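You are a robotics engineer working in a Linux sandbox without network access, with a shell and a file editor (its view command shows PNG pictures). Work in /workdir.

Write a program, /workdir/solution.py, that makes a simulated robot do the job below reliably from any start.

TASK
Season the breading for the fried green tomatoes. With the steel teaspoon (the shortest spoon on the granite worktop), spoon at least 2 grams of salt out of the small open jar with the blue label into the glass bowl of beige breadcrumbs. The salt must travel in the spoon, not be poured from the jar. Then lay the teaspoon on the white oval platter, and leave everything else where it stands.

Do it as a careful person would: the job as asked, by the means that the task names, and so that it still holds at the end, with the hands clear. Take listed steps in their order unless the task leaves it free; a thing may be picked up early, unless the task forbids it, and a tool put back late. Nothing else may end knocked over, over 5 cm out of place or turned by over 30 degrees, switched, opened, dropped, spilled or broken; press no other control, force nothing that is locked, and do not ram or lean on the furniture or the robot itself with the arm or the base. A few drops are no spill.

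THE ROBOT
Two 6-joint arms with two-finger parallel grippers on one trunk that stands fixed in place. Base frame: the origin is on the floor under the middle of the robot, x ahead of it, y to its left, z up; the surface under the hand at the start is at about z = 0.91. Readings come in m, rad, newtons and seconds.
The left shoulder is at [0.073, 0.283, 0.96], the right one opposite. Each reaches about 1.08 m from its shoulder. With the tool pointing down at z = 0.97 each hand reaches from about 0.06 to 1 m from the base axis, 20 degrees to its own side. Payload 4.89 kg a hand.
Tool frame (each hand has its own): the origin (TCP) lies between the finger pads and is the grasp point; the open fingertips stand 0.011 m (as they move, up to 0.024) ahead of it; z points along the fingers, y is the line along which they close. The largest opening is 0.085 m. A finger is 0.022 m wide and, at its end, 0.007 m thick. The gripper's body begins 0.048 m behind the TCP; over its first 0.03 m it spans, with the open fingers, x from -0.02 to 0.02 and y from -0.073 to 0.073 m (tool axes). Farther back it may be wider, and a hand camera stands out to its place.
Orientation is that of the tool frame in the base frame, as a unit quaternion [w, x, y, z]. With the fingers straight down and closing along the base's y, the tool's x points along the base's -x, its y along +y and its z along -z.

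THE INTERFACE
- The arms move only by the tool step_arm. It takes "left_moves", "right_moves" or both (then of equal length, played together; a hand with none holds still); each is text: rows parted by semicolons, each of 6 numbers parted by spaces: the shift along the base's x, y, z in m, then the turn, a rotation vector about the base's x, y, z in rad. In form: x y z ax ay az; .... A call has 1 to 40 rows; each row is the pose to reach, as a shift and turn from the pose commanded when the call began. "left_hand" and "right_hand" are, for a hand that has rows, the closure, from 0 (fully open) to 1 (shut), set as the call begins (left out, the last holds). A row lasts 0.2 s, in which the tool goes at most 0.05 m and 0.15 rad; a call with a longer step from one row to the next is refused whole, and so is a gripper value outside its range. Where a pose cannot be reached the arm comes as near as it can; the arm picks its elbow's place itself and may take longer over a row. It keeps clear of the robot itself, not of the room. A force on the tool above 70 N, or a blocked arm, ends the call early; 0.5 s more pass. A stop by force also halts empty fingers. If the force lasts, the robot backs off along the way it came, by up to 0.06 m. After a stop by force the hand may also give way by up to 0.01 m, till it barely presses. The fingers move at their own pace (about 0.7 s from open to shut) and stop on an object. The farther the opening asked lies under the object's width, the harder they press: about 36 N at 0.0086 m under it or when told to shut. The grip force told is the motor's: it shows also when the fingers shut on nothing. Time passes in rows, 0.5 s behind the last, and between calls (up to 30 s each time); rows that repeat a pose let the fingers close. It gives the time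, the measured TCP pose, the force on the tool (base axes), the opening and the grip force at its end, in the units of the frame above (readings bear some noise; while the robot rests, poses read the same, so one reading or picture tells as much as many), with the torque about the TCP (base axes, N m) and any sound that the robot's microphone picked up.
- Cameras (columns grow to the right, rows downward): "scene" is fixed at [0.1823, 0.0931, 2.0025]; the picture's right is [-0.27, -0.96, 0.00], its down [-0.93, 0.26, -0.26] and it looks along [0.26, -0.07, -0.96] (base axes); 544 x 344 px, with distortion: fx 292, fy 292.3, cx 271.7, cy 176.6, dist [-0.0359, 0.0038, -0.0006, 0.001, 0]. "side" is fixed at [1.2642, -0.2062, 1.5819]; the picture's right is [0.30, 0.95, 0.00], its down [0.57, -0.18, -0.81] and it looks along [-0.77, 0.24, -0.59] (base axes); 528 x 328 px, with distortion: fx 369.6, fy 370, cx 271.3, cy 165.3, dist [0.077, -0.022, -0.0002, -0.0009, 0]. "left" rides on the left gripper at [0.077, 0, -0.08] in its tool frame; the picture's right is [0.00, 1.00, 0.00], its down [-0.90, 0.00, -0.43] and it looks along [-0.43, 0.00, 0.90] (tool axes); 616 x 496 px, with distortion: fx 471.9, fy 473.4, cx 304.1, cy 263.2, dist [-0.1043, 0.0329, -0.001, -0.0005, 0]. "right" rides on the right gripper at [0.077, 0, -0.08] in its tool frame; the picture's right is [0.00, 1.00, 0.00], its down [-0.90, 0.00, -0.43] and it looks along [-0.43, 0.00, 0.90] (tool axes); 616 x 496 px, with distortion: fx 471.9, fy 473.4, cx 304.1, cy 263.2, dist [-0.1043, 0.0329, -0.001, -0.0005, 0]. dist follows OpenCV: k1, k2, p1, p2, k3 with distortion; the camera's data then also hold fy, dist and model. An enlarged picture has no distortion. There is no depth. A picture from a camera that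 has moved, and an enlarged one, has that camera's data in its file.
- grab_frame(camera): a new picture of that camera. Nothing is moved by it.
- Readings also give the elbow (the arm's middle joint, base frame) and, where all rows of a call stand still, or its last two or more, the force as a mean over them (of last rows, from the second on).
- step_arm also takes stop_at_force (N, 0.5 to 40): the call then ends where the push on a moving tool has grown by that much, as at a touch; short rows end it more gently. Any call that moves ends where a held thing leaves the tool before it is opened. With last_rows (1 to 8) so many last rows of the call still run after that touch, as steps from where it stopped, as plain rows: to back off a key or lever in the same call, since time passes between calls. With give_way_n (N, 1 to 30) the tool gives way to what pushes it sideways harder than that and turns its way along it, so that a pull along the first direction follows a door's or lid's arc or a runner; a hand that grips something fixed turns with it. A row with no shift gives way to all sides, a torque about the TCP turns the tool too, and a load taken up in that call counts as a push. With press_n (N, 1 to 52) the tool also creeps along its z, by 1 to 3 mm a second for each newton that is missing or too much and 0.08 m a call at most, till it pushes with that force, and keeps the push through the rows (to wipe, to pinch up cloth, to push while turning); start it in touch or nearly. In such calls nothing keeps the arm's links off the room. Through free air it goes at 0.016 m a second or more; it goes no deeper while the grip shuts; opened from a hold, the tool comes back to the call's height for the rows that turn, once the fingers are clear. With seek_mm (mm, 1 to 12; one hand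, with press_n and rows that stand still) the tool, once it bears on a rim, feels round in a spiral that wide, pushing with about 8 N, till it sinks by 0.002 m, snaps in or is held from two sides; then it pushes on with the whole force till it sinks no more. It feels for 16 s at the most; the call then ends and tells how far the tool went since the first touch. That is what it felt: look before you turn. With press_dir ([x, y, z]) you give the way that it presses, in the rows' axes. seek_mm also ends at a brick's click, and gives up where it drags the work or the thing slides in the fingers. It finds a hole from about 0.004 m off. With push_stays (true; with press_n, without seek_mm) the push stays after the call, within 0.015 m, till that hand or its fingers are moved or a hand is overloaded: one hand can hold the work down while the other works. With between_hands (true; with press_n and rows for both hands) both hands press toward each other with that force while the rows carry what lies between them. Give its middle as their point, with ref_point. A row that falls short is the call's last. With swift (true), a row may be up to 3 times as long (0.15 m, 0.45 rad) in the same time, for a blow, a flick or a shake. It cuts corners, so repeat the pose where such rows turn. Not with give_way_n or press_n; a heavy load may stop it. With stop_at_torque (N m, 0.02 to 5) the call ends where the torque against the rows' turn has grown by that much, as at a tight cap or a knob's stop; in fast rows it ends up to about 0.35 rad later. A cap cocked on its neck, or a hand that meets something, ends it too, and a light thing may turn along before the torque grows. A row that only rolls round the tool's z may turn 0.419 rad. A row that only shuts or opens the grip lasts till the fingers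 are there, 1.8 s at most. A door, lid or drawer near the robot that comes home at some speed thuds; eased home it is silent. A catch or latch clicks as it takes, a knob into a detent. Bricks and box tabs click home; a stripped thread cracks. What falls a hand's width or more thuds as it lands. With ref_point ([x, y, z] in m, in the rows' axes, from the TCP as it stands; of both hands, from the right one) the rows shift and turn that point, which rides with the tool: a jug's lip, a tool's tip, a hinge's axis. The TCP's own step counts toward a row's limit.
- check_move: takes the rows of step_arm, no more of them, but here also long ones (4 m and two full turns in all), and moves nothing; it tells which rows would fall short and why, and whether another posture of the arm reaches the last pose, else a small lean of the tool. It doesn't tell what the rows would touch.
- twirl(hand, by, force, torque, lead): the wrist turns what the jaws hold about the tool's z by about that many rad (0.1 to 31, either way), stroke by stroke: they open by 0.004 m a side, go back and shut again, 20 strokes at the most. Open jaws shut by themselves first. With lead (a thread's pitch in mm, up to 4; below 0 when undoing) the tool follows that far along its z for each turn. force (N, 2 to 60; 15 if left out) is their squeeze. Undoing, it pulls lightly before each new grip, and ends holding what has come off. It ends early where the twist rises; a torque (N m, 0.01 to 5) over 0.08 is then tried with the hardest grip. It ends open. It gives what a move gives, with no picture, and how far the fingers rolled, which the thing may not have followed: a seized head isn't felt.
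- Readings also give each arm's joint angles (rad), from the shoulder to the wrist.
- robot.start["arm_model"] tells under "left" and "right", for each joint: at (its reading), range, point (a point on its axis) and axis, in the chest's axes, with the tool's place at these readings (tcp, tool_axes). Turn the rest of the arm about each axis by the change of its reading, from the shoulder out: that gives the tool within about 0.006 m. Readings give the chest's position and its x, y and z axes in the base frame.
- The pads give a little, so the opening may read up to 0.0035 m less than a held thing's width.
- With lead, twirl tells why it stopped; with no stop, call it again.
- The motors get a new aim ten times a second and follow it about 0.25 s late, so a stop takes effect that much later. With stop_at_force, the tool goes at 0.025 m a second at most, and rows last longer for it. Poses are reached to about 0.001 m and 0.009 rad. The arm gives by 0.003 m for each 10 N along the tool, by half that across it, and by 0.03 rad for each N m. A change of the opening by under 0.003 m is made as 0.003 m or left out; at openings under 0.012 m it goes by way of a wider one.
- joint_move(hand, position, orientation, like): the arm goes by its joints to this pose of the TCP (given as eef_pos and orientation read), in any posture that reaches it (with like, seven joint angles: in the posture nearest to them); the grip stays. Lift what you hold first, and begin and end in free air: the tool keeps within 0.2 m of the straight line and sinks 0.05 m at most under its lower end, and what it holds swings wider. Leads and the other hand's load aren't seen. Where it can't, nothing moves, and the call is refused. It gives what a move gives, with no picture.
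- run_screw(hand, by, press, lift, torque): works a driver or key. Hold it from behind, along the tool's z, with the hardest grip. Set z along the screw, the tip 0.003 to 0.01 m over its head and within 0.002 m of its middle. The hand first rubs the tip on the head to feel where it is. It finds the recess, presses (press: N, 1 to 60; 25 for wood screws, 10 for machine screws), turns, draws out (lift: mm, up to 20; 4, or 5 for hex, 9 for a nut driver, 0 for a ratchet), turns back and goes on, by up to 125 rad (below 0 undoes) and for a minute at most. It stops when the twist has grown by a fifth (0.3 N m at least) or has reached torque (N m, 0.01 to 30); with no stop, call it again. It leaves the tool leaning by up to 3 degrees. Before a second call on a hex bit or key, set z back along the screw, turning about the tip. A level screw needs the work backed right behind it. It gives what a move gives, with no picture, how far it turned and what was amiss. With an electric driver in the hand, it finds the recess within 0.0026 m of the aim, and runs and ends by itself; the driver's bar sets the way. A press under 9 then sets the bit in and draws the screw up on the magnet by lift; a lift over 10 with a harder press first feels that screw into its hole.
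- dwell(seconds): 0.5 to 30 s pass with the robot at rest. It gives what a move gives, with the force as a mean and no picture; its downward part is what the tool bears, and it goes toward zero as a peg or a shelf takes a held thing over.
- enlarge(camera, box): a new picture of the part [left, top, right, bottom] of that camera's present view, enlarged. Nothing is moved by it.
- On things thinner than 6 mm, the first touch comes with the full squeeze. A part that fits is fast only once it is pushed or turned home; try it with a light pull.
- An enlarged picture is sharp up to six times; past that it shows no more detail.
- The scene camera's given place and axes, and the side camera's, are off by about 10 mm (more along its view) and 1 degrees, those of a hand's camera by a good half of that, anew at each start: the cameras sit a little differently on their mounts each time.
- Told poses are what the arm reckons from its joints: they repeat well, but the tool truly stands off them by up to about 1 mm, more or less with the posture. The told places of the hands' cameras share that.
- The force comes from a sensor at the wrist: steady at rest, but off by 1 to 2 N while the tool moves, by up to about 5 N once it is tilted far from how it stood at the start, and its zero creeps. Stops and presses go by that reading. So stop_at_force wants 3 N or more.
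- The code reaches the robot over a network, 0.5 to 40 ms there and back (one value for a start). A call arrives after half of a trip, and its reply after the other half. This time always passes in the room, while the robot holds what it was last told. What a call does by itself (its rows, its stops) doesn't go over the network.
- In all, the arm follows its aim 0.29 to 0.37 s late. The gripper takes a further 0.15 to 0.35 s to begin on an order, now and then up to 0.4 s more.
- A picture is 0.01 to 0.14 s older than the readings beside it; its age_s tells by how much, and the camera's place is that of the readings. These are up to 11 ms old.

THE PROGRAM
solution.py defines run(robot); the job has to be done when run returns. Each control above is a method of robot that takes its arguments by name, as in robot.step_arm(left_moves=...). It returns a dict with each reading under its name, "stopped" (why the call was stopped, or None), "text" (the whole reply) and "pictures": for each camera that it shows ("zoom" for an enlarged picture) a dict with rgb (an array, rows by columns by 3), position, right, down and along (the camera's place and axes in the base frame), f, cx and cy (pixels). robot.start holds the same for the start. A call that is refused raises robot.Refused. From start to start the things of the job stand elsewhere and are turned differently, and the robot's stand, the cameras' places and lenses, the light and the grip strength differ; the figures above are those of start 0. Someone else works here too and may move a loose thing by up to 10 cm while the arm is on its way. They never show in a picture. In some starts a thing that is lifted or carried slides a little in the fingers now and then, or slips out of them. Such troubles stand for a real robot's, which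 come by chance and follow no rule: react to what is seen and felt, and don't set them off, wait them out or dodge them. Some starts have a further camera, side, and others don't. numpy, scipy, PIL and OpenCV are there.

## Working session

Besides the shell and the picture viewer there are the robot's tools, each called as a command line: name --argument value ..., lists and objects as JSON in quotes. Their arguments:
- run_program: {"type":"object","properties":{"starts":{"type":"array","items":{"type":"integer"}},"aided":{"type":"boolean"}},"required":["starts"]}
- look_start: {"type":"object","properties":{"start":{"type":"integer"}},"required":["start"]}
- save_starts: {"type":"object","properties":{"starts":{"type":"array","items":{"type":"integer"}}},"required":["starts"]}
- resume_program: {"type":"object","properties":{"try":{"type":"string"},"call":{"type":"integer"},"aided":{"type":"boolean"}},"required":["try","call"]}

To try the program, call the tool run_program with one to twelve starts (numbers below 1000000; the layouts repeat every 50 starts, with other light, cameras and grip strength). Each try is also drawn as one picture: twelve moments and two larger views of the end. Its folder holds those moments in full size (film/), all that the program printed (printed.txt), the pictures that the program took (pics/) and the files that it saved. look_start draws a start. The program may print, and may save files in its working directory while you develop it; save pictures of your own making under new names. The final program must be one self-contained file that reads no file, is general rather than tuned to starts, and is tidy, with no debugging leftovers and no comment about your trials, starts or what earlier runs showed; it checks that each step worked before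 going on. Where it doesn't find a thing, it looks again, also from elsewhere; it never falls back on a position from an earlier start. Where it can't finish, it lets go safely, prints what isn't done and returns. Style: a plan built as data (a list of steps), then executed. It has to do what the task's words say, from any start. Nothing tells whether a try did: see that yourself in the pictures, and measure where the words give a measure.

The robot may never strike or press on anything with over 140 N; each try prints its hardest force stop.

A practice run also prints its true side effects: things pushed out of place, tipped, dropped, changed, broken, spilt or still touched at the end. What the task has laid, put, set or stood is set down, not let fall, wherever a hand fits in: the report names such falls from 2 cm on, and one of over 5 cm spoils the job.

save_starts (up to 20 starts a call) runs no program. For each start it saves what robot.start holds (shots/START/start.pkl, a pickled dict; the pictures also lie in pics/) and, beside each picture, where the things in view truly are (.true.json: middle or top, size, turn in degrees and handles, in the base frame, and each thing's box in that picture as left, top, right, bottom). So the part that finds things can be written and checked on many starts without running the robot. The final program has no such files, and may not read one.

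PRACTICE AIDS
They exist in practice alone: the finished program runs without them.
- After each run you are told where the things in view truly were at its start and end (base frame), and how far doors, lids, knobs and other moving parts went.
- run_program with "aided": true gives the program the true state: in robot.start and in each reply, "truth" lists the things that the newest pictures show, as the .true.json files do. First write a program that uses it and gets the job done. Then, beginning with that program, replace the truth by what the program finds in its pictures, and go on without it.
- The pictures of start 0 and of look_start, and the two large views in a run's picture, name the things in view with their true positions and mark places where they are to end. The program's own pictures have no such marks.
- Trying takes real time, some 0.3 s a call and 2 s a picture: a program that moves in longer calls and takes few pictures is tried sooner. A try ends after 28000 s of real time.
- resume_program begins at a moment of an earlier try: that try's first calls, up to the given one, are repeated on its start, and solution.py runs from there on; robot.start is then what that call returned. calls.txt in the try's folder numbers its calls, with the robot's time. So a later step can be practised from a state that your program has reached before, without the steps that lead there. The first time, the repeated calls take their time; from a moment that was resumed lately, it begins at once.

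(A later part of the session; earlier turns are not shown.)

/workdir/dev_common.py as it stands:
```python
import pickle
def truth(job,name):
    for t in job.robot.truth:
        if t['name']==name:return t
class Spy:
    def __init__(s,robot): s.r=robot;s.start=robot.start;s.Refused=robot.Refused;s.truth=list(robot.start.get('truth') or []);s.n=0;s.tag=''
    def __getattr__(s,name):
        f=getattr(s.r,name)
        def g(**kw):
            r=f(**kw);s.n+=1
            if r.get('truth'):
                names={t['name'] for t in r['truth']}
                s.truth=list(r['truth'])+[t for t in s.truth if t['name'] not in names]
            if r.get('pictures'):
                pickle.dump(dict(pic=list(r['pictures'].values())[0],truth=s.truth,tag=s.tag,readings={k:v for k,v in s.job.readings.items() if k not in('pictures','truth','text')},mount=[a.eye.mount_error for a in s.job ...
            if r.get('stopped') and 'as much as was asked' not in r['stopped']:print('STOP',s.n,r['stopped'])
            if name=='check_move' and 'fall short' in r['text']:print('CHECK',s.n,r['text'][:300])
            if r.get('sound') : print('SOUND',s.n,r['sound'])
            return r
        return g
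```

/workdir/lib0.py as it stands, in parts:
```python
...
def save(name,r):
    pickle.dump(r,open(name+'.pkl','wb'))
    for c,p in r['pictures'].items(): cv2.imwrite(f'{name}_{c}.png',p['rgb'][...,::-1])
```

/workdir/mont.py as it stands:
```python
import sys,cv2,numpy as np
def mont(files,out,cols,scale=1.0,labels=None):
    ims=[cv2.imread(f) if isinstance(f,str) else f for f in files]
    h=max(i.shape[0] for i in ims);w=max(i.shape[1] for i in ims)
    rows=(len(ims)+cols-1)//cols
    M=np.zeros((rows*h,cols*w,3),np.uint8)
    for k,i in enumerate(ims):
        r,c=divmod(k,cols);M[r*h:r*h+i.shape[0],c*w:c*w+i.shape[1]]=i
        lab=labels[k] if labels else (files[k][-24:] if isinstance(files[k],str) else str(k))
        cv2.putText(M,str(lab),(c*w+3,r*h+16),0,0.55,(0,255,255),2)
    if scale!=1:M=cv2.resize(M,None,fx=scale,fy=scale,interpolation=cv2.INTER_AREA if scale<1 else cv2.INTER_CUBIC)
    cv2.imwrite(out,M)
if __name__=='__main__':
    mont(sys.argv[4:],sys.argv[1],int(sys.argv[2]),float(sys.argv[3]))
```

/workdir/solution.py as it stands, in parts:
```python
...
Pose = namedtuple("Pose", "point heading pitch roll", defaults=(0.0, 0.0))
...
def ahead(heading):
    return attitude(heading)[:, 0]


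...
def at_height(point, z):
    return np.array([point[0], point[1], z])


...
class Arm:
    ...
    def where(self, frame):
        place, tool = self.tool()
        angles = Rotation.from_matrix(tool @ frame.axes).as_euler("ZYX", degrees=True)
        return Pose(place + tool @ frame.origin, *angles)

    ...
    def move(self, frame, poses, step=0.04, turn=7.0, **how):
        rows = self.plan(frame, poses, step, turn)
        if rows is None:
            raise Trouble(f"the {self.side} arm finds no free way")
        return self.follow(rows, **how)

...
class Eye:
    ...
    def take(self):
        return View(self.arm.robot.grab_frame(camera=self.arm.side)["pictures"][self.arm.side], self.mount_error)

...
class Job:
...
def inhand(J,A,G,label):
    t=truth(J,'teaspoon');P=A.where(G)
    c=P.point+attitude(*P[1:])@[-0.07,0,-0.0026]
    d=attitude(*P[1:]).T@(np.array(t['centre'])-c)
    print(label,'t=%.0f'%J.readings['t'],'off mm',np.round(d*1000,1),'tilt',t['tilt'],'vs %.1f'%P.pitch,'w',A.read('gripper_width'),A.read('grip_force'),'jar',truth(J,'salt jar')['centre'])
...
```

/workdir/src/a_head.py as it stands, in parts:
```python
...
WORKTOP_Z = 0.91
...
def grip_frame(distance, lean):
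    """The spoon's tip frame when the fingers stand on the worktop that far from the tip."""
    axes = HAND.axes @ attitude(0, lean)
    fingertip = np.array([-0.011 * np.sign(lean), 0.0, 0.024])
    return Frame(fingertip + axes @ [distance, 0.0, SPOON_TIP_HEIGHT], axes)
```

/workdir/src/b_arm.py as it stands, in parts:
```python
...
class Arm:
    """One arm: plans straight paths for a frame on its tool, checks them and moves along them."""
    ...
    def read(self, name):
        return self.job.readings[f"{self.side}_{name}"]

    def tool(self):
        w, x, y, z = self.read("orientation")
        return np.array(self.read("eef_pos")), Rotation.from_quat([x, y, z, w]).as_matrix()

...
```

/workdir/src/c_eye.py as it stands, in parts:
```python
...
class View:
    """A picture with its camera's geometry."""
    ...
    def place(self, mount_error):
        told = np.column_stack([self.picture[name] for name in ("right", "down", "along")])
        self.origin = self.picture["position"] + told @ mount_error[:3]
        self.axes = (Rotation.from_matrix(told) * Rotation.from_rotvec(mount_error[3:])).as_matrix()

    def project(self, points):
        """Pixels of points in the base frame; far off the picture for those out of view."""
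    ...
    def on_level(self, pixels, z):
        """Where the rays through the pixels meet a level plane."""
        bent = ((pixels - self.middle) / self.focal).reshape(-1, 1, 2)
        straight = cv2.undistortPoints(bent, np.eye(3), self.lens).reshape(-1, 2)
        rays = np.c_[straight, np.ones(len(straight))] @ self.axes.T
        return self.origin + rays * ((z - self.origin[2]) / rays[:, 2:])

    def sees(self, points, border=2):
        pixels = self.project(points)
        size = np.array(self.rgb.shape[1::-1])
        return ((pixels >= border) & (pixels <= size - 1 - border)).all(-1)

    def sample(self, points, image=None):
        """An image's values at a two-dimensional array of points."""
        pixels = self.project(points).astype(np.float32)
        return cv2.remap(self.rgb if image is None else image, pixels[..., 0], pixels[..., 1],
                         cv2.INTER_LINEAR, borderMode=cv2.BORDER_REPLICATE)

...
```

run_program --starts '[1,4,13]' --aided true

```text
start 1: the program crashed; ended at 26 s after 25 calls; force stops 0; side effects: none; picture: runs/010_start1/film.png
truly, at the start (base frame, m): teaspoon middle [0.364, -0.13, 0.917], turned -114.0 degrees; salt jar middle [0.527, -0.102, 0.942], turned 91.0 degrees; crumb bowl middle [0.821, 0.084, 0.956], turned -90.0 degrees; serving platter middle [0.32, 0.2, 0.924], turned -90.0 degrees; salt jar cap middle [0.57, -0.25, 0.918], turned -90.0 degrees; green tomato slice middle [0.554, 0.224, 0.92], turned -168.0 degrees; green tomato slice middle [0.543, 0.144, 0.92], turned 145.0 degrees; baking tray middle [0.591, 0.174, 0.922], turned -92.0 degrees; green tomato slice middle [0.544, 0.303, 0.92], turned -121.0 degrees; paper towel middle [0.591, 0.173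, 0.914], its own corners [[0.484, 0.352, 0.915], [0.474, 0.0, 0.914], [0.698, -0.006, 0.914], [0.708, 0.346, 0.914]], 100% lying open; green tomato slice middle [0.663, 0.207, 0.92], turned 4.0 degrees; green tomato slice middle [0.55, 0.059, 0.92], turned 98.0 degrees; green tomato slice middle [0.653, 0.293, 0.92], turned 51.0 degrees; green tomato slice middle [0.666, 0.135, 0.921], turned -43.0 degrees; green tomato slice middle [0.656, 0.059, 0.92], turned -90.0 degrees; glass lid middle [0.82, -0.287, 1.093], turned -109.0 degrees
truly, at the end (base frame, m): teaspoon middle [0.364, -0.13, 0.917], turned -114.0 degrees; salt jar middle [0.527, -0.102, 0.942], turned 91.0 degrees; crumb bowl middle [0.821, 0.084, 0.956], turned -90.0 degrees; serving platter middle [0.32, 0.2, 0.924], turned -90.0 degrees; salt jar cap middle [0.57, -0.25, 0.918], turned -90.0 degrees; green tomato slice middle [0.55, 0.059, 0.92], turned 98.0 degrees; green tomato slice middle [0.543, 0.144, 0.92], turned 145.0 degrees; green tomato slice middle [0.656, 0.059, 0.92], turned -90.0 degrees; paper towel middle [0.591, 0.173, 0.914], its own corners [[0.484, 0.352, 0.915], [0.474, 0.0, 0.914], [0.698, -0.006, 0.914], [0.708, 0.346, 0.914]], 100% lying open; baking tray middle [0.591, 0.174, 0.922], turned -92.0 degrees; green tomato slice middle [0.554, 0.224, 0.92], turned -168.0 degrees; green tomato slice middle [0.666, 0.135, 0.921], turned -43.0 degrees
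[0.12, -0.4, 0.0, 0.815, 1.0, 2.267, 0.126]
True [180.  35.  -0.] [0.304, 0.222, 0.0, 1.189, 1.562, 1.621, 0.3]
True [-180.    0.    0.] [0.099, -0.014, 0.0, 1.243, 0.792, 1.525, 0.091]
True [45.  0. -0.] [1.052, 0.562, 0.0, 0.572, 1.016, 2.002, -1.274]
False
True
True
True
Traceback (most recent call last):
  File "solution.py", line 441, in run
    A.move(G,[Pose(tip+[0,0,0.11]+0.03*ahead(h)*0,h)],closure=0.7);robot.tag='above';E.take()
    ~~~~~~^^^^^^^^^^^^^^^^^^^^^^^^^^^^^^^^^^^^^^^^^^^^^^^^^^^^^^^^
  File "solution.py", line 266, in move
    raise Trouble(f"the {self.side} arm finds no free way")
<run_path>.Trouble: the left arm finds no free way

start 4: the program crashed; ended at 40 s after 39 calls; force stops 0; side effects: none; picture: runs/010_start4/film.png
truly, at the start (base frame, m): teaspoon middle [0.356, -0.17, 0.917], turned 38.0 degrees; salt jar middle [0.516, 0.002, 0.942], turned 52.0 degrees; crumb bowl middle [0.821, 0.184, 0.956], turned -90.0 degrees; serving platter middle [0.32, 0.3, 0.924], turned -90.0 degrees; salt jar cap middle [0.57, -0.15, 0.918], turned -90.0 degrees; green tomato slice middle [0.544, 0.403, 0.92], turned -121.0 degrees; glass lid middle [0.82, -0.187, 1.093], turned -109.0 degrees; green tomato slice middle [0.554, 0.324, 0.92], turned -168.0 degrees; green tomato slice middle [0.653, 0.393, 0.92], turned 51.0 degrees; baking tray middle [0.591, 0.274, 0.922], turned -92.0 degrees; paper towel middle [0.591, 0.273, 0.914], its own corners [[0.484, 0.452, 0.915], [0.474, 0.1, 0.914], [0.698, 0.094, 0.914], [0.708, 0.446, 0.914]], 100% lying open; green tomato slice middle [0.663, 0.307, 0.92], turned 4.0 degrees; green tomato slice middle [0.543, 0.244, 0.92], turned 145.0 degrees; electric skillet middle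 [0.818, -0.181, 0.992], turned -90.0 degrees; green tomato slice middle [0.666, 0.235, 0.921], turned -43.0 degrees; bamboo board middle [0.795, -0.194, 0.919], turned -90.0 degrees
truly, at the end (base frame, m): teaspoon middle [0.343, -0.181, 0.917], turned 39.0 degrees; salt jar middle [0.516, 0.002, 0.942], turned 52.0 degrees; crumb bowl middle [0.821, 0.184, 0.956], turned -90.0 degrees; serving platter middle [0.32, 0.3, 0.924], turned -90.0 degrees; salt jar cap middle [0.57, -0.15, 0.918], turned -90.0 degrees; green tomato slice middle [0.55, 0.159, 0.92], turned 98.0 degrees
[0.122, -0.403, 0.0, 0.822, 1.002, 2.272, 0.129]
True [-180.   35.    0.] [0.302, 0.216, 0.0, 1.199, 1.574, 1.616, 0.302]
True [180.   0.   0.] [0.099, -0.01, 0.0, 1.239, 0.789, 1.524, 0.086]
True [45.  0. -0.] [1.052, 0.564, 0.0, 0.569, 1.007, 1.997, -1.274]
False
True
True
True
True [-4.37913243e-05  1.43225466e-04  2.05083669e-04]
shut t=38 off mm [-0.1  0.3 -0.3] tilt 0 vs 0.2 w 0.0073 43.0 jar [0.516, 0.002, 0.942]
STOP 39 stopped in row 6 (left hand): the held thing left the tool; the commanded pose is now the measured one
Traceback (most recent call last):
  File "solution.py", line 450, in run
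    zoom('shut');A.rise(G,1.02);zoom('lift')
                 ~~~~~~^^^^^^^^
  File "solution.py", line 281, in rise
    self.move(frame, [start._replace(point=at_height(start.point, height))], step, settle=0)
    ~~~~~~~~~^^^^^^^^^^^^^^^^^^^^^^^^^^^^^^^^^^^^^^^^^^^^^^^^^^^^^^^^^^^^^^^^^^^^^^^^^^^^^^^
  File "solution.py", line 267, in move
    return self.follow(rows, **how)
           ~~~~~~~~~~~^^^^^^^^^^^^^
  File "solution.py", line 252, in follow
    raise Trouble(f"the {self.side} arm was stopped: {reply['stopped']}")
<run_path>.Trouble: the left arm was stopped: stopped in row 6 (left hand): the held thing left the tool; the commanded pose is now the measured one

start 13: the program ran to its end; ended at 94 s after 81 calls; force stops 0; side effects: none; picture: runs/010_start13/film.png
truly, at the start (base frame, m): teaspoon middle [0.298, -0.11, 0.917], turned 166.0 degrees; salt jar middle [0.461, -0.049, 0.942], turned -34.0 degrees; crumb bowl middle [0.821, 0.134, 0.956], turned -90.0 degrees; serving platter middle [0.289, 0.223, 0.924], turned 87.0 degrees; salt jar cap middle [0.57, -0.2, 0.918], turned -90.0 degrees; green tomato slice middle [0.544, 0.353, 0.92], turned -121.0 degrees; green tomato slice middle [0.554, 0.274, 0.92], turned -168.0 degrees; green tomato slice middle [0.543, 0.194, 0.92], turned 145.0 degrees; baking tray middle [0.591, 0.224, 0.922], turned -92.0 degrees; paper towel middle [0.591, 0.223, 0.914], its own corners [[0.484, 0.402, 0.915], [0.474, 0.05, 0.914], [0.698, 0.044, 0.914], [0.708, 0.396, 0.914]], 100% lying open; glass lid middle [0.82, -0.237, 1.093], turned -109.0 degrees; green tomato slice middle [0.653, 0.343, 0.92], turned 51.0 degrees; green tomato slice middle [0.663, 0.257, 0.92], turned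 4.0 degrees; green tomato slice middle [0.55, 0.109, 0.92], turned 98.0 degrees; electric skillet middle [0.818, -0.231, 0.992], turned -90.0 degrees; green tomato slice middle [0.666, 0.185, 0.921], turned -43.0 degrees
truly, at the end (base frame, m): teaspoon middle [0.289, 0.204, 0.923], turned 90.0 degrees; salt jar middle [0.461, -0.049, 0.942], turned -34.0 degrees; crumb bowl middle [0.821, 0.134, 0.956], turned -90.0 degrees; serving platter middle [0.289, 0.223, 0.924], turned 87.0 degrees; green tomato slice middle [0.543, 0.194, 0.92], turned 145.0 degrees; green tomato slice middle [0.55, 0.109, 0.92], turned 98.0 degrees; green tomato slice middle [0.554, 0.274, 0.92], turned -168.0 degrees; baking tray middle [0.591, 0.224, 0.922], turned -92.0 degrees; paper towel middle [0.591, 0.223, 0.914], its own corners [[0.484, 0.402, 0.915], [0.474, 0.05, 0.914], [0.698, 0.044, 0.914], [0.708, 0.396, 0.914]], 100% lying open; green tomato slice middle [0.544, 0.353, 0.92], turned -121.0 degrees; green tomato slice middle [0.656, 0.109, 0.92], turned -90.0 degrees; green tomato slice middle [0.666, 0.185, 0.921], turned -43.0 degrees; green tomato slice middle [0.663, 0.257, 0.92], turned 4.0 degrees; green tomato slice middle [0.653, 0.343, 0.92], turned 51.0 degrees
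[0.122, -0.401, 0.0, 0.822, 1.005, 2.272, 0.124]
True [180.  35.  -0.] [0.304, 0.22, 0.0, 1.194, 1.571, 1.625, 0.302]
True [-180.   -0.    0.] [0.096, -0.005, 0.0, 1.236, 0.784, 1.518, 0.089]
True [45. -0. -0.] [1.058, 0.564, 0.0, 0.569, 1.011, 2.004, -1.274]
False
True
True
True
True [-1.96643348e-04  9.97658163e-05 -1.50527371e-04]
shut t=43 off mm [ 0.1  0.3 -1.2] tilt 1 vs 0.1 w 0.0072 36.7 jar [0.461, -0.049, 0.942]
lift t=44 off mm [ 0.2  0.1 -0.5] tilt 1 vs 0.1 w 0.0072 36.4 jar [0.461, -0.049, 0.942]
overjar t=50 off mm [ 0.3  0.2 -0.3] tilt 1 vs -0.0 w 0.0072 36.8 jar [0.461, -0.049, 0.942]
steep t=53 off mm [ 1.1  0.9 -0.3] tilt 75 vs 74.9 w 0.0072 36.9 jar [0.461, -0.049, 0.942]
swept t=59 off mm [0.2 0.2 0.1] tilt 54 vs 53.9 w 0.0072 37.0 jar [0.461, -0.049, 0.942]
loaded t=66 off mm [ 1.2  0.6 -0.8] tilt 5 vs -4.9 w 0.0072 37.3 jar [0.461, -0.049, 0.942]
overbowl t=71 off mm [ 0.6  0.8 -1.1] tilt 5 vs -5.0 w 0.0072 36.3 jar [0.461, -0.049, 0.942]
empty t=81 off mm [ 0.2  0.7 -0.7] tilt 1 vs 0.1 w 0.0072 36.5 jar [0.461, -0.049, 0.942]
overplatter t=85 off mm [ 0.6 -0.4 -1.1] tilt 1 vs -0.1 w 0.0072 36.7 jar [0.461, -0.049, 0.942]
True [0.28938812 0.27320149 0.92667635]
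```

View /workdir/runs/010_start13/film.png

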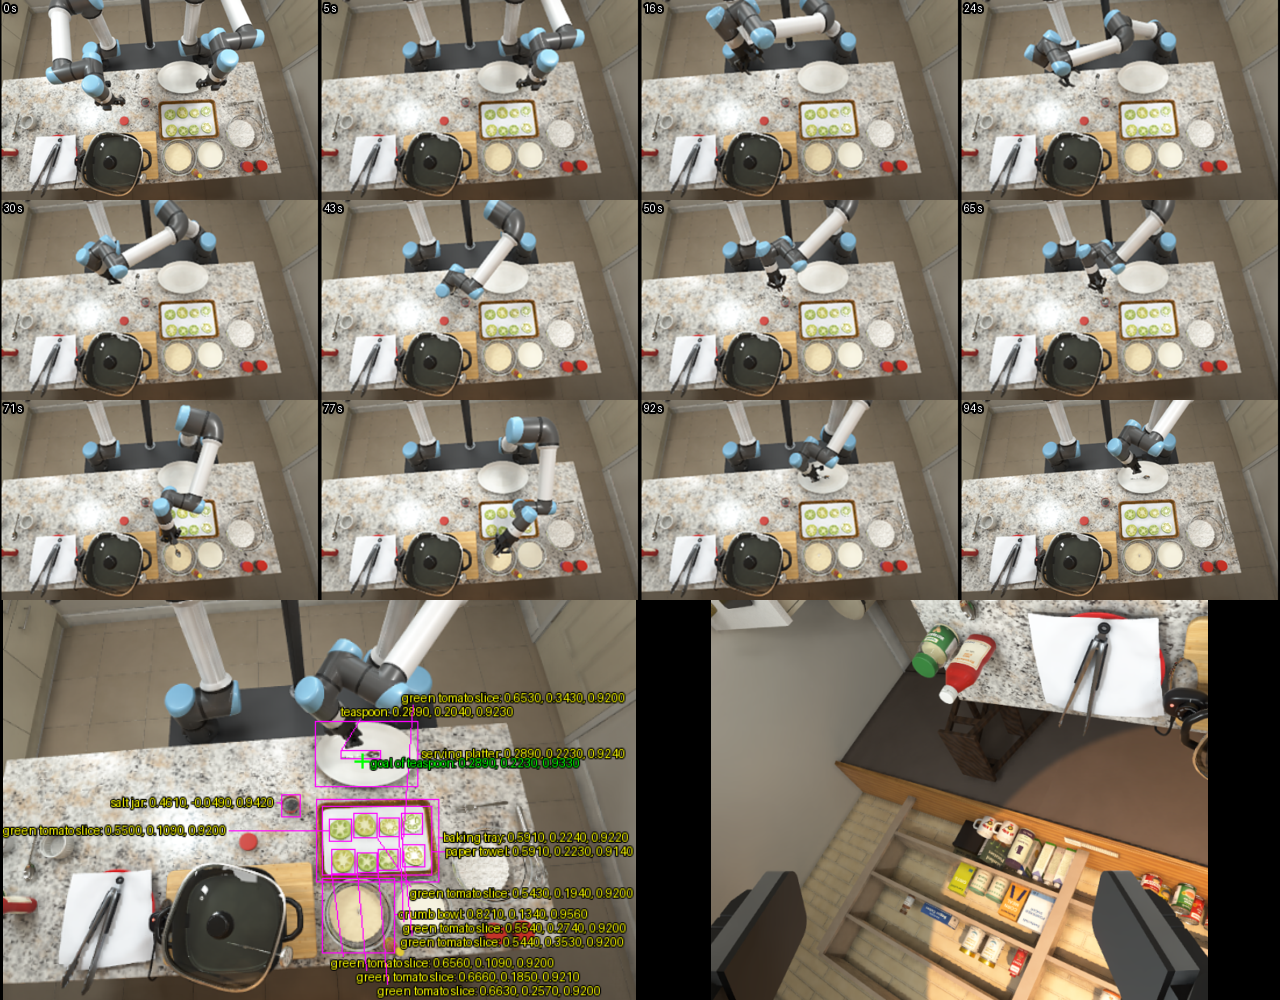

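```bash
cd /workdir && ls runs/010_start13 runs/010_start13/pics runs/010_start4; cat runs/010_start4/calls.txt | tail -8
```

```text
runs/010_start13:
calls.txt
film
film.png
p009_survey0.pkl
p012_survey1.pkl
p015_survey2.pkl
p016_cal0.pkl
p019_cal1.pkl
p022_cal2.pkl
p025_cal3.pkl
p029_above.pkl
p032_near.pkl
p040_shut.pkl
p043_lift.pkl
p046_overjar.pkl
p047_overjarfull.pkl
p050_steep.pkl
p055_swept.pkl
p058_loaded.pkl
p063_overbowl.pkl
p064_overbowlfull.pkl
p069_empty.pkl
p072_overplatter.pkl
p073_overplatterfull.pkl
p081_laid.pkl
pics
printed.txt
solution.py

runs/010_start13/pics:
000_left.json
000_left.png
000_right.json
000_right.png
000_scene.json
000_scene.png
000_side.json
000_side.png
010_left.json
010_left.png
014_left.json
014_left.png
018_left.json
018_left.png
019_left.json
019_left.png
022_left.json
022_left.png
026_left.json
026_left.png
029_left.json
029_left.png
034_left.json
034_left.png
038_left.json
038_left.png
047_zoom.json
047_zoom.png
050_zoom.json
050_zoom.png
054_zoom.json
054_zoom.png
055_left.json
055_left.png
058_zoom.json
058_zoom.png
064_zoom.json
064_zoom.png
068_zoom.json
068_zoom.png
074_zoom.json
074_zoom.png
075_left.json
075_left.png
081_zoom.json
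081_zoom.png
085_zoom.json
085_zoom.png
086_left.json
086_left.png
095_left.json
095_left.png

runs/010_start4:
calls.txt
film
film.png
p007_survey0.pkl
p010_survey1.pkl
p013_survey2.pkl
p014_cal0.pkl
p017_cal1.pkl
p020_cal2.pkl
p023_cal3.pkl
p026_above.pkl
p029_near.pkl
p037_shut.pkl
pics
printed.txt
solution.py
32 32.8 s check_move
33 35.1 s step_arm
34 35.1 s check_move
35 36.4 s step_arm
36 38.3 s step_arm
37 38.3 s enlarge
38 38.4 s check_move
39 39.9 s step_arm
```

```bash
cd /workdir && d=runs/010_start13/pics; python3 mont.py v/a.png 4 0.55 $d/047_zoom.png $d/050_zoom.png $d/054_zoom.png $d/058_zoom.png $d/064_zoom.png $d/068_zoom.png $d/074_zoom.png $d/081_zoom.png; python3 mont.py v/b.png 4 0.6 $d/010_left.png $d/014_left.png $d/018_left.png $d/022_left.png $d/026_left.png $d/029_left.png $d/034_left.png $d/038_left.png $d/055_left.png $d/075_left.png $d/086_left.png $d/095_left.png; python3 -c "
from PIL import Image;print(Image.open('$d/068_zoom.png').size)"; cat $d/068_zoom.json
```

```text
(616, 500)
{"position": [0.4085, -0.067, 1.1088], "right": [0.3423, -0.9395, 0.0028], "down": [-0.9268, -0.3382, -0.1636], "along": [0.1546, 0.0534, -0.9865], "f": 763.7, "cx": 309.6, "cy": 375.7, "age_s": 0.045}
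```

View /workdir/v/a.png

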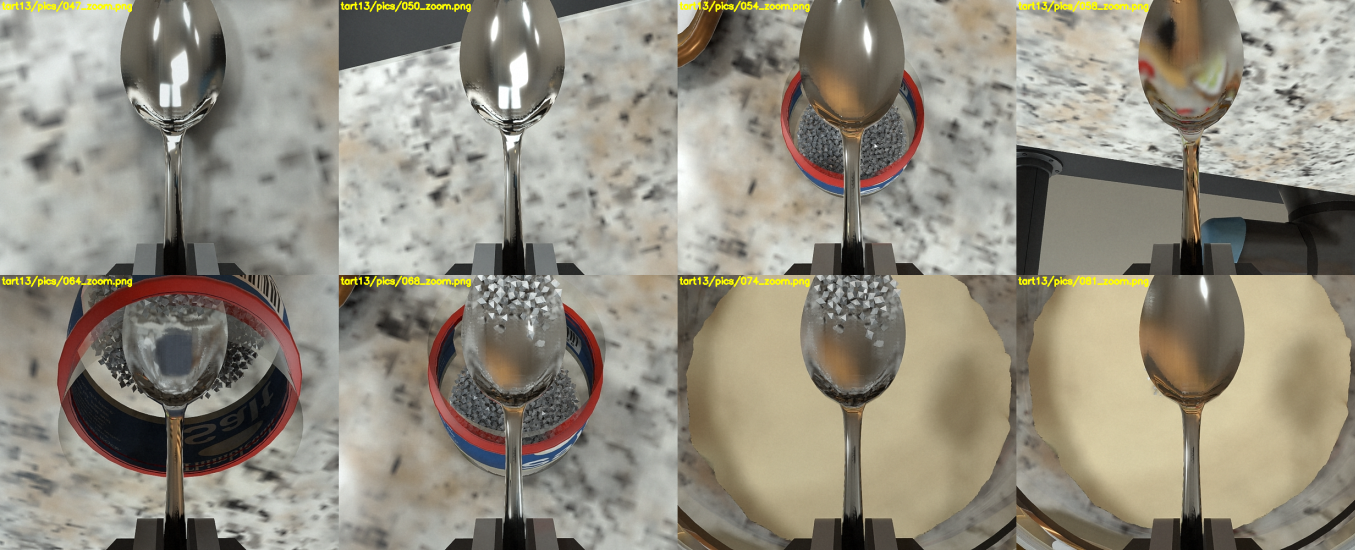

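View /workdir/v/b.png

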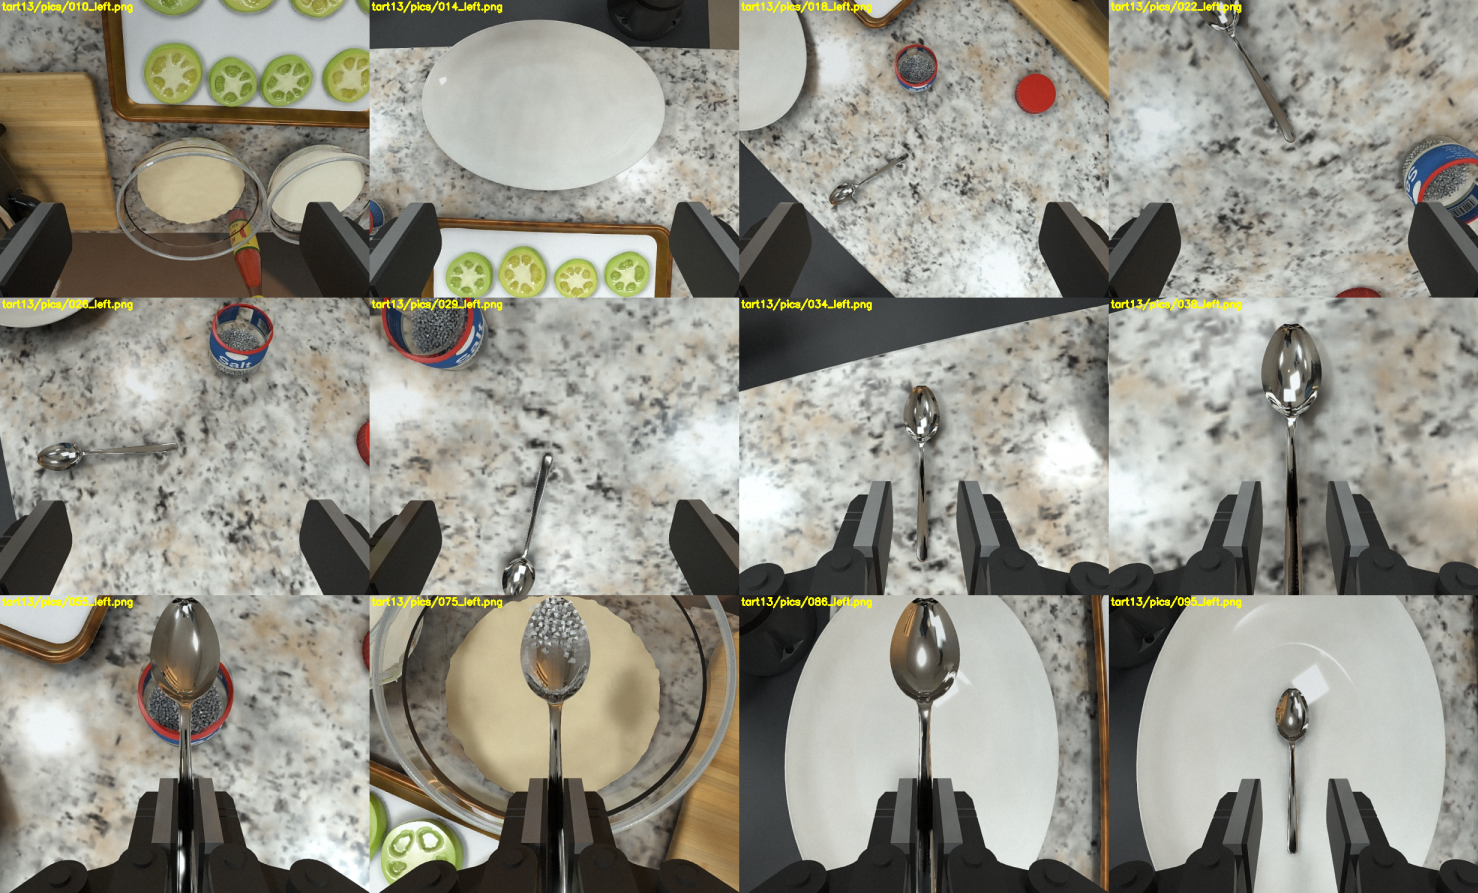

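```bash
cd /workdir && python3 -c "
from PIL import Image
import glob
f=sorted(glob.glob('runs/010_start13/film/*'));print(f)
im=Image.open(f[-1]);print(im.size)
w,h=im.size
a=im.crop((int(w*.48),int(h*.68),int(w*.65),int(h*.92))).resize((700,620),Image.LANCZOS)
b=Image.open('runs/010_start13/pics/075_left.png').crop((220,0,400,200)).resize((558,620),Image.LANCZOS)
c=Image.new('RGB',(1258,620));c.paste(a,(0,0));c.paste(b,(700,0));c.save('v/a.png')"
```

```text
['runs/010_start13/film/00_0s.png', 'runs/010_start13/film/01_5s.png', 'runs/010_start13/film/02_16s.png', 'runs/010_start13/film/03_24s.png', 'runs/010_start13/film/04_30s.png', 'runs/010_start13/film/05_43s.png', 'runs/010_start13/film/06_50s.png', 'runs/010_start13/film/07_65s.png', 'runs/010_start13/film/08_71s.png', 'runs/010_start13/film/09_77s.png', 'runs/010_start13/film/10_92s.png', 'runs/010_start13/film/11_94s.png']
(640, 400)
```

View /workdir/v/a.png

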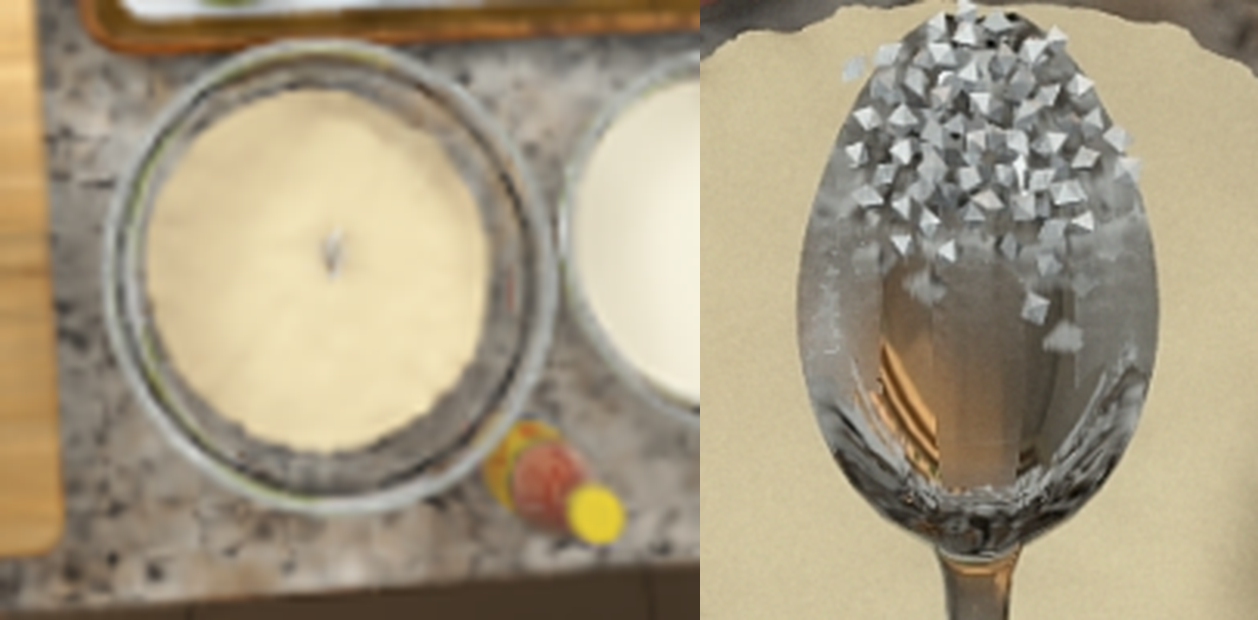

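```bash
cd /workdir && cat geo0.py; cat > t7.py <<'E'
import pickle,numpy as np
exec(open('src/a_head.py').read());exec(open('src/b_arm.py').read());exec(open('src/c_eye.py').read())
class R:pass
for n in range(30):
    st=pickle.load(open(f'shots/{n}/start.pkl','rb'))
    r=R();r.start=st;j=R();j.robot=r;j.readings=st
    A=Arm(j,'left');p,T=A.tool();v=View(st['pictures']['left'],np.zeros(6))
    out=[]
    for d,l in[(0.092,30),(0.088,30),(0.092,35),(0.092,40)]:
        G=grip_frame(d,l);out.append(int(v.project(p+T@G.origin)[1]))
    print(n,v.rgb.shape,v.focal.round(),v.middle.round(),A.eye.origin.round(3),A.eye.axes[:,2].round(2),out)
E
python3 t7.py
```

```text
# spoon: s from tip, half width, top z, bottom z (mm)
PROF=np.array([[0,3,9.8,9.0],[2,6.3,9.7,6.5],[6,9,9.6,4.2],[11,11.7,9.6,2.2],[16,13.3,9.7,.9],[21,14.2,9.8,.1],[26,14.4,9.9,0],[31,13.8,10,.7],[36,12,10.2,2.4],[41,8.6,10.6,5.2],[44,4.8,11.2,8.5],[47,2.6,12.6,10.6],[52,2.1,13.9,11.7],[60,2.2,13.3,11.0],[70,2.5,11.5,9.1],[80,2.9,9.3,6.9],[90,3.4,7.2,4.8],[100,3.8,5.1,2.7],[110,4.1,3.5,1.1],[120,4.3,2.5,.1],[130,4.4,2.5,0],[137,3.8,3.1,.7],[140,1,3.2,1.6]])/1000
def cloud():
    s=np.linspace(0,0.14,141)
    w,t,b=[np.interp(s,PROF[:,0],PROF[:,i]) for i in(1,2,3)]
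    P=[]
    for k in np.linspace(-1,1,9):
        P.append(np.c_[-s,k*w,b+(t-b)*np.where(s<0.046,k*k,0)-0.0096])
    return np.vstack(P)   # origin at tip, x heading, z up
def clear(u,z,th,Rin=0.0255,H=0.064,Rout=0.0275):
    P=cloud()@Ry(th).T+[u,0,z]
    d=np.hypot(np.maximum(np.maximum(Rin-r,r-Rout),0),np.maximum(P[:,2]-H,0))
    front=P[:,0]>0
    back=d[~front].min()
    if ((r>Rin)&(P[:,2]<H)&~front).any():back=-1
    fr=d[front].min() if front.any() else 1
    if ((r>Rin)&(P[:,2]<H)&front).any():fr=-1
    return fr,back,P[:,2].min()
def flattest(z,m):
    for th in np.radians(np.arange(0,80,0.5)):
        for u in np.arange(0.026,0.0,-0.00025):
            f,b,_=clear(u,z,th)
            if f>=m:break
        if b>=m:return u,th
0 (496, 616, 3) [472. 473.] [304. 263.] [ 0.077 -0.    -0.08 ] [-0.43 -0.    0.9 ] [56, 70, 69, 82]
1 (496, 616, 3) [472. 473.] [304. 263.] [ 0.077  0.    -0.08 ] [-0.43 -0.    0.9 ] [57, 70, 69, 82]
2 (496, 616, 3) [472. 473.] [304. 263.] [ 0.076 -0.    -0.077] [-0.43  0.    0.9 ] [52, 65, 64, 78]
3 (496, 616, 3) [472. 473.] [304. 263.] [ 0.077  0.    -0.08 ] [-0.43 -0.    0.9 ] [54, 67, 66, 79]
4 (496, 616, 3) [472. 473.] [304. 263.] [ 0.077 -0.    -0.08 ] [-0.43  0.    0.9 ] [57, 70, 69, 82]
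5 (496, 616, 3) [472. 473.] [304. 263.] [ 0.077 -0.    -0.08 ] [-0.43  0.    0.9 ] [56, 69, 68, 81]
6 (496, 616, 3) [472. 473.] [304. 263.] [ 0.077 -0.    -0.08 ] [-0.43 -0.    0.9 ] [57, 70, 69, 82]
7 (496, 616, 3) [472. 473.] [304. 263.] [ 0.077  0.    -0.08 ] [-0.43 -0.    0.9 ] [55, 68, 67, 80]
8 (496, 616, 3) [472. 473.] [304. 263.] [ 0.077 -0.    -0.08 ] [-0.43 -0.    0.9 ] [55, 68, 67, 80]
9 (496, 616, 3) [472. 473.] [304. 263.] [ 0.077  0.    -0.08 ] [-0.43  0.    0.9 ] [56, 69, 68, 81]
10 (496, 616, 3) [472. 473.] [304. 263.] [ 0.075 -0.    -0.076] [-0.43 -0.    0.9 ] [49, 62, 62, 75]
11 (496, 616, 3) [472. 473.] [304. 263.] [ 0.077  0.    -0.08 ] [-0.43  0.    0.9 ] [56, 69, 68, 81]
12 (496, 616, 3) [472. 473.] [304. 263.] [ 0.08   0.    -0.078] [-0.43  0.    0.9 ] [67, 80, 79, 91]
13 (496, 616, 3) [472. 473.] [304. 263.] [ 0.079  0.    -0.079] [-0.43  0.    0.9 ] [61, 75, 73, 86]
14 (496, 616, 3) [472. 473.] [304. 263.] [ 0.077 -0.    -0.08 ] [-0.43 -0.    0.9 ] [54, 68, 66, 80]
15 (496, 616, 3) [472. 473.] [304. 263.] [ 0.077  0.    -0.08 ] [-0.43  0.    0.9 ] [53, 67, 65, 79]
16 (496, 616, 3) [472. 473.] [304. 263.] [ 0.077  0.    -0.08 ] [-0.43 -0.    0.9 ] [55, 68, 67, 80]
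17 (496, 616, 3) [472. 473.] [304. 263.] [ 0.077  0.    -0.08 ] [-0.43 -0.    0.9 ] [55, 68, 67, 80]
18 (496, 616, 3) [472. 473.] [304. 263.] [ 0.077 -0.    -0.08 ] [-0.43 -0.    0.9 ] [53, 67, 66, 79]
19 (496, 616, 3) [472. 473.] [304. 263.] [ 0.077 -0.    -0.08 ] [-0.43  0.    0.9 ] [54, 67, 66, 79]
20 (496, 616, 3) [472. 473.] [304. 263.] [ 0.077  0.    -0.08 ] [-0.43 -0.    0.9 ] [55, 69, 67, 81]
21 (496, 616, 3) [472. 473.] [304. 263.] [ 0.077 -0.    -0.08 ] [-0.43  0.    0.9 ] [54, 67, 66, 79]
22 (496, 616, 3) [472. 473.] [304. 263.] [ 0.077 -0.    -0.08 ] [-0.43 -0.    0.9 ] [55, 69, 68, 81]
23 (496, 616, 3) [472. 473.] [304. 263.] [ 0.077  0.    -0.08 ] [-0.43  0.    0.9 ] [55, 69, 67, 81]
24 (496, 616, 3) [472. 473.] [304. 263.] [ 0.077  0.    -0.08 ] [-0.43  0.    0.9 ] [56, 69, 68, 81]
25 (496, 616, 3) [472. 473.] [304. 263.] [ 0.077  0.    -0.08 ] [-0.43  0.    0.9 ] [56, 69, 68, 81]
26 (496, 616, 3) [472. 473.] [304. 263.] [ 0.077 -0.    -0.08 ] [-0.43  0.    0.9 ] [56, 69, 68, 81]
27 (496, 616, 3) [472. 473.] [304. 263.] [ 0.077  0.    -0.08 ] [-0.43  0.    0.9 ] [54, 67, 66, 79]
28 (496, 616, 3) [472. 473.] [304. 263.] [ 0.077  0.    -0.08 ] [-0.43 -0.    0.9 ] [57, 70, 69, 82]
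29 (496, 616, 3) [472. 473.] [304. 263.] [ 0.077 -0.    -0.08 ] [-0.43  0.    0.9 ] [57, 70, 69, 82]
```

```bash
cd /workdir && cat > src/d_calib.py <<'E'
# ------------------------------------------------------------------ measuring the camera's mount

def speckle(colours, cell):
    """The granite's grain, without the light and shade on it."""
    grey = np.log(colours.mean(-1) + 20)
    return cv2.GaussianBlur(grey, (0, 0), 0.0006 / cell) - cv2.GaussianBlur(grey, (0, 0), 0.006 / cell)


def peak(scores):
    """Row and column of the highest score, finer than a cell; None if it lies at the edge."""
    i, j = np.unravel_index(scores.argmax(), scores.shape)
    if not (0 < i < scores.shape[0] - 1 and 0 < j < scores.shape[1] - 1):
        return None
    lines = (scores[i - 1:i + 2, j], scores[i, j - 1:j + 2])
    return np.array([i, j]) + [(a - c) / (2 * (a - 2 * b + c) - 1e-9) for a, b, c in lines]


def common_patches(first, second, centre, z, search, cell=0.001, half=15):
    """Pixels in two views that show the same patches of the worktop."""
    steps = np.arange(-0.22, 0.22, cell)
    x, y = np.meshgrid(centre[0] + steps, centre[1] + steps, indexing="ij")
    points = np.stack([x, y, np.full_like(x, z)], -1)
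    maps = [speckle(view.sample(points), cell) for view in (first, second)]
    whole = ndimage.minimum_filter(first.sees(points) & second.sees(points), 2 * half + 7)
    wide = half + int(search / cell)
    pairs = []
    for i in range(wide, len(steps) - wide, 20):
        for j in range(wide, len(steps) - wide, 20):
            patch = maps[0][i - half:i + half + 1, j - half:j + half + 1]
            if not whole[i, j] or patch.std() < 0.02:
                continue
            around = maps[1][i - wide:i + wide + 1, j - wide:j + wide + 1]
            scores = cv2.matchTemplate(around, patch, cv2.TM_CCOEFF_NORMED)
            best = peak(scores)
            if best is not None and scores.max() > 0.8:
                there = points[i, j] + np.r_[best - wide + half, 0] * cell
                pairs.append(np.r_[first.project(points[i, j]), second.project(there)])
    return np.reshape(pairs, (-1, 4))


def measure_mount(views, centre):
    """The mount's error and the worktop's height that make the views agree; None if they don't."""
    usual = np.array([0.01] * 3 + [0.02] * 3 + [0.002])
    couples = [(a, b) for i, a in enumerate(views) for b in views[:i]]

    def misfits(values):
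        for view in views:
            view.place(values[:6])
        z = WORKTOP_Z + values[6]
        apart = [(a.on_level(p[:, :2], z) - b.on_level(p[:, 2:], z))[:, :2].ravel() for a, b, p in matches]
        return np.concatenate(apart + [values / usual * 0.0003]) / 0.0003

    values = np.zeros(7)
    for search, scales in ((0.04, (10, 1)), (0.004, (1,))):
        matches = [(a, b, common_patches(a, b, centre, WORKTOP_Z + values[6], search)) for a, b in couples]
        matches = [match for match in matches if len(match[2]) >= 4]
        if len(matches) < len(views):
            return None
        for scale in scales:
            values = least_squares(misfits, values, loss="cauchy", f_scale=scale, x_scale=usual).x
        left_over = np.median(np.abs(misfits(values)))
    return (values[:6], WORKTOP_Z + values[6]) if left_over < 2 else None


E
cat > ld.py <<'E'
import pickle,glob,sys,time,numpy as np
for f in sorted(glob.glob('/workdir/src/[a-w]_*.py')):exec(open(f).read())
np.set_printoptions(precision=4,suppress=True,linewidth=200)
def load(run,tag):
    return [dict(pickle.load(open(f,'rb')),file=f) for f in sorted(glob.glob(f'/workdir/runs/{run}/p*_{tag}.pkl'))]
def tr(d,name):
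    for t in d['truth']:
        if t['name']==name:return t
def save(name,im,scale=1):
    im=np.clip(im,0,255).astype(np.uint8)
    if scale!=1:im=cv2.resize(im,None,fx=scale,fy=scale,interpolation=cv2.INTER_CUBIC)
    cv2.imwrite('/workdir/v/'+name,im[...,::-1] if im.ndim==3 else im)
E
cat > t7.py <<'E'
exec(open('ld.py').read())
for run in ['010_start1','010_start4','010_start13']:
    D=load(run,'survey2')+load(run,'cal[123]')+load(run,'above')
    for sel in([0,1,2,3],[1,2,3],[0,1,2],[0,1,3],[0,1,2,3,4]):
        if max(sel)>=len(D):continue
        t=time.time();V=[View(D[i]['pic'],np.zeros(6)) for i in sel]
        r=measure_mount(V,np.array([0.37,-0.13]))
        print(run,sel,None if r is None else (r[0][:3]*1000,np.degrees(r[0][3:]),r[1]),round(time.time()-t,1))
E
python3 t7.py
```

```text
010_start1 [0, 1, 2, 3] (array([-4.2771, -2.6031, -0.0183]), array([-0.4   ,  0.1776,  0.1904]), np.float64(0.9097826227949416)) 1.2
010_start1 [1, 2, 3] (array([-3.8601, -2.3988, -1.203 ]), array([-0.3607,  0.0861,  0.155 ]), np.float64(0.9098628375768153)) 0.6
010_start1 [0, 1, 2] (array([-4.5337, -2.3516, -0.0422]), array([-0.3741,  0.2233,  0.0683]), np.float64(0.9098348156955819)) 0.6
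010_start1 [0, 1, 3] (array([-4.2208, -2.3511, -0.4829]), array([-0.3706,  0.1681,  0.0065]), np.float64(0.9101047532156339)) 0.6
010_start4 [0, 1, 2, 3] (array([-2.3401,  1.6092, -2.1401]), array([ 0.1354, -0.5809, -0.2652]), np.float64(0.9101535871980436)) 1.2
010_start4 [1, 2, 3] (array([-2.4376,  1.3572, -1.7271]), array([ 0.0848, -0.5562, -0.3701]), np.float64(0.9100606186015349)) 0.6
010_start4 [0, 1, 2] (array([-2.0756,  1.1932, -2.2984]), array([ 0.0877, -0.638 , -0.0492]), np.float64(0.9101659428462725)) 0.6
010_start4 [0, 1, 3] (array([-2.4061,  1.1567, -1.3562]), array([ 0.0887, -0.558 , -0.3929]), np.float64(0.9093337471010969)) 0.6
010_start4 [0, 1, 2, 3, 4] (array([-2.3226,  1.5164, -2.298 ]), array([ 0.1229, -0.5863, -0.1445]), np.float64(0.9101214397020272)) 1.9
010_start13 [0, 1, 2, 3] (array([-1.2222,  9.0693, 14.8953]), array([ 0.0187,  0.1223, -0.166 ]), np.float64(0.9096550655263628)) 1.0
010_start13 [1, 2, 3] (array([-1.7112,  8.7928, 17.1174]), array([-0.0235,  0.231 , -0.0733]), np.float64(0.909568660427062)) 0.6
010_start13 [0, 1, 2] (array([-0.6395,  9.0149, 14.9945]), array([0.043 , 0.0429, 0.0302]), np.float64(0.9092685256725849)) 0.6
010_start13 [0, 1, 3] (array([-1.3239,  8.9014, 15.392 ]), array([-0.005 ,  0.1317,  0.0397]), np.float64(0.9094657967369879)) 0.6
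010_start13 [0, 1, 2, 3, 4] (array([-1.2611,  8.9708, 15.0148]), array([0.0014, 0.119 , 0.066 ]), np.float64(0.9096264786193816)) 1.8
```

```bash
cd /workdir && cat runs/010_start13/calls.txt | sed -n 40,50p; cat > dev_resume.py <<'E'
def resumed(robot,n):
    now=robot.start
    robot=Spy(robot)
    robot.start=pickle.load(open(f'/workdir/shots/{n}/start.pkl','rb'))
    J=Job(robot);J.readings=robot.step_arm(left_moves='0 0 0 0 0 0');robot.grab_frame(camera='scene');robot.grab_frame(camera='left')
    return robot,J
E
cat > exp8.py <<'E'
def run(robot):
    robot,J=resumed(robot,13);A=J.arms['left'];E=A.eye;G=grip_frame(0.092,30);H=20
    def jarnow():
        robot.r.grab_frame(camera='left');robot.tag='x';E.take();t=truth(J,'salt jar');return np.array(t['centre']),t['tilt']
    jar,_=jarnow()
    def P(u,z,th):return Pose(at_height(jar,0.91+z/1000)+u/1000*ahead(H),H,th)
    def rep(label):
        j,tilt=jarnow();print(label,'jar moved u=%.1f'%((j-jar)@ahead(H)*1000),j,tilt,A.read('force'));inhand(J,A,G,'   ')
        return j
    for z,th in[(60,25),(52,35),(42,45),(30,52)]:
        A.move(G,[P(15,80,th)]);A.move(G,[P(15,z,th)],step=0.008)
        A.move(G,[P(31,z,th)],step=0.002);j=rep(f'front z={z} u=31')
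        A.move(G,[P(20,z,th)],step=0.004);j=rep('  back');A.move(G,[P(20,80,th)],step=0.01);jar=j
    for z,th in[(30,50),(45,35)]:
        A.move(G,[P(18,80,th)]);A.move(G,[P(18,z,th)],step=0.008)
        for u in(10,5,0,-5):
            A.move(G,[P(u,z,th)],step=0.002);j=rep(f'rear z={z} th={th} u={u}')
            if abs((j-jar)@ahead(H))>0.003:break
        A.move(G,[P(u+8,z,th)],step=0.004);A.move(G,[P(u+8,80,th)],step=0.01);jar,_=jarnow()
    A.move(G,[P(0,80,75)]);A.move(G,[P(0,14,75)],step=0.008)
    print(A.move(G,[P(0,-2,75)],step=0.001,touch=3),A.where(G).point);rep('floor')
E
cat src/[a-w]_*.py dev_common.py dev_resume.py exp8.py > solution.py
```

```text
40 42.8 s enlarge
41 42.8 s check_move
42 44.4 s step_arm
43 44.4 s enlarge
44 44.4 s check_move
45 49.7 s step_arm
46 49.7 s enlarge
47 49.7 s grab_frame
48 49.7 s check_move
49 52.9 s step_arm
50 52.9 s enlarge
```

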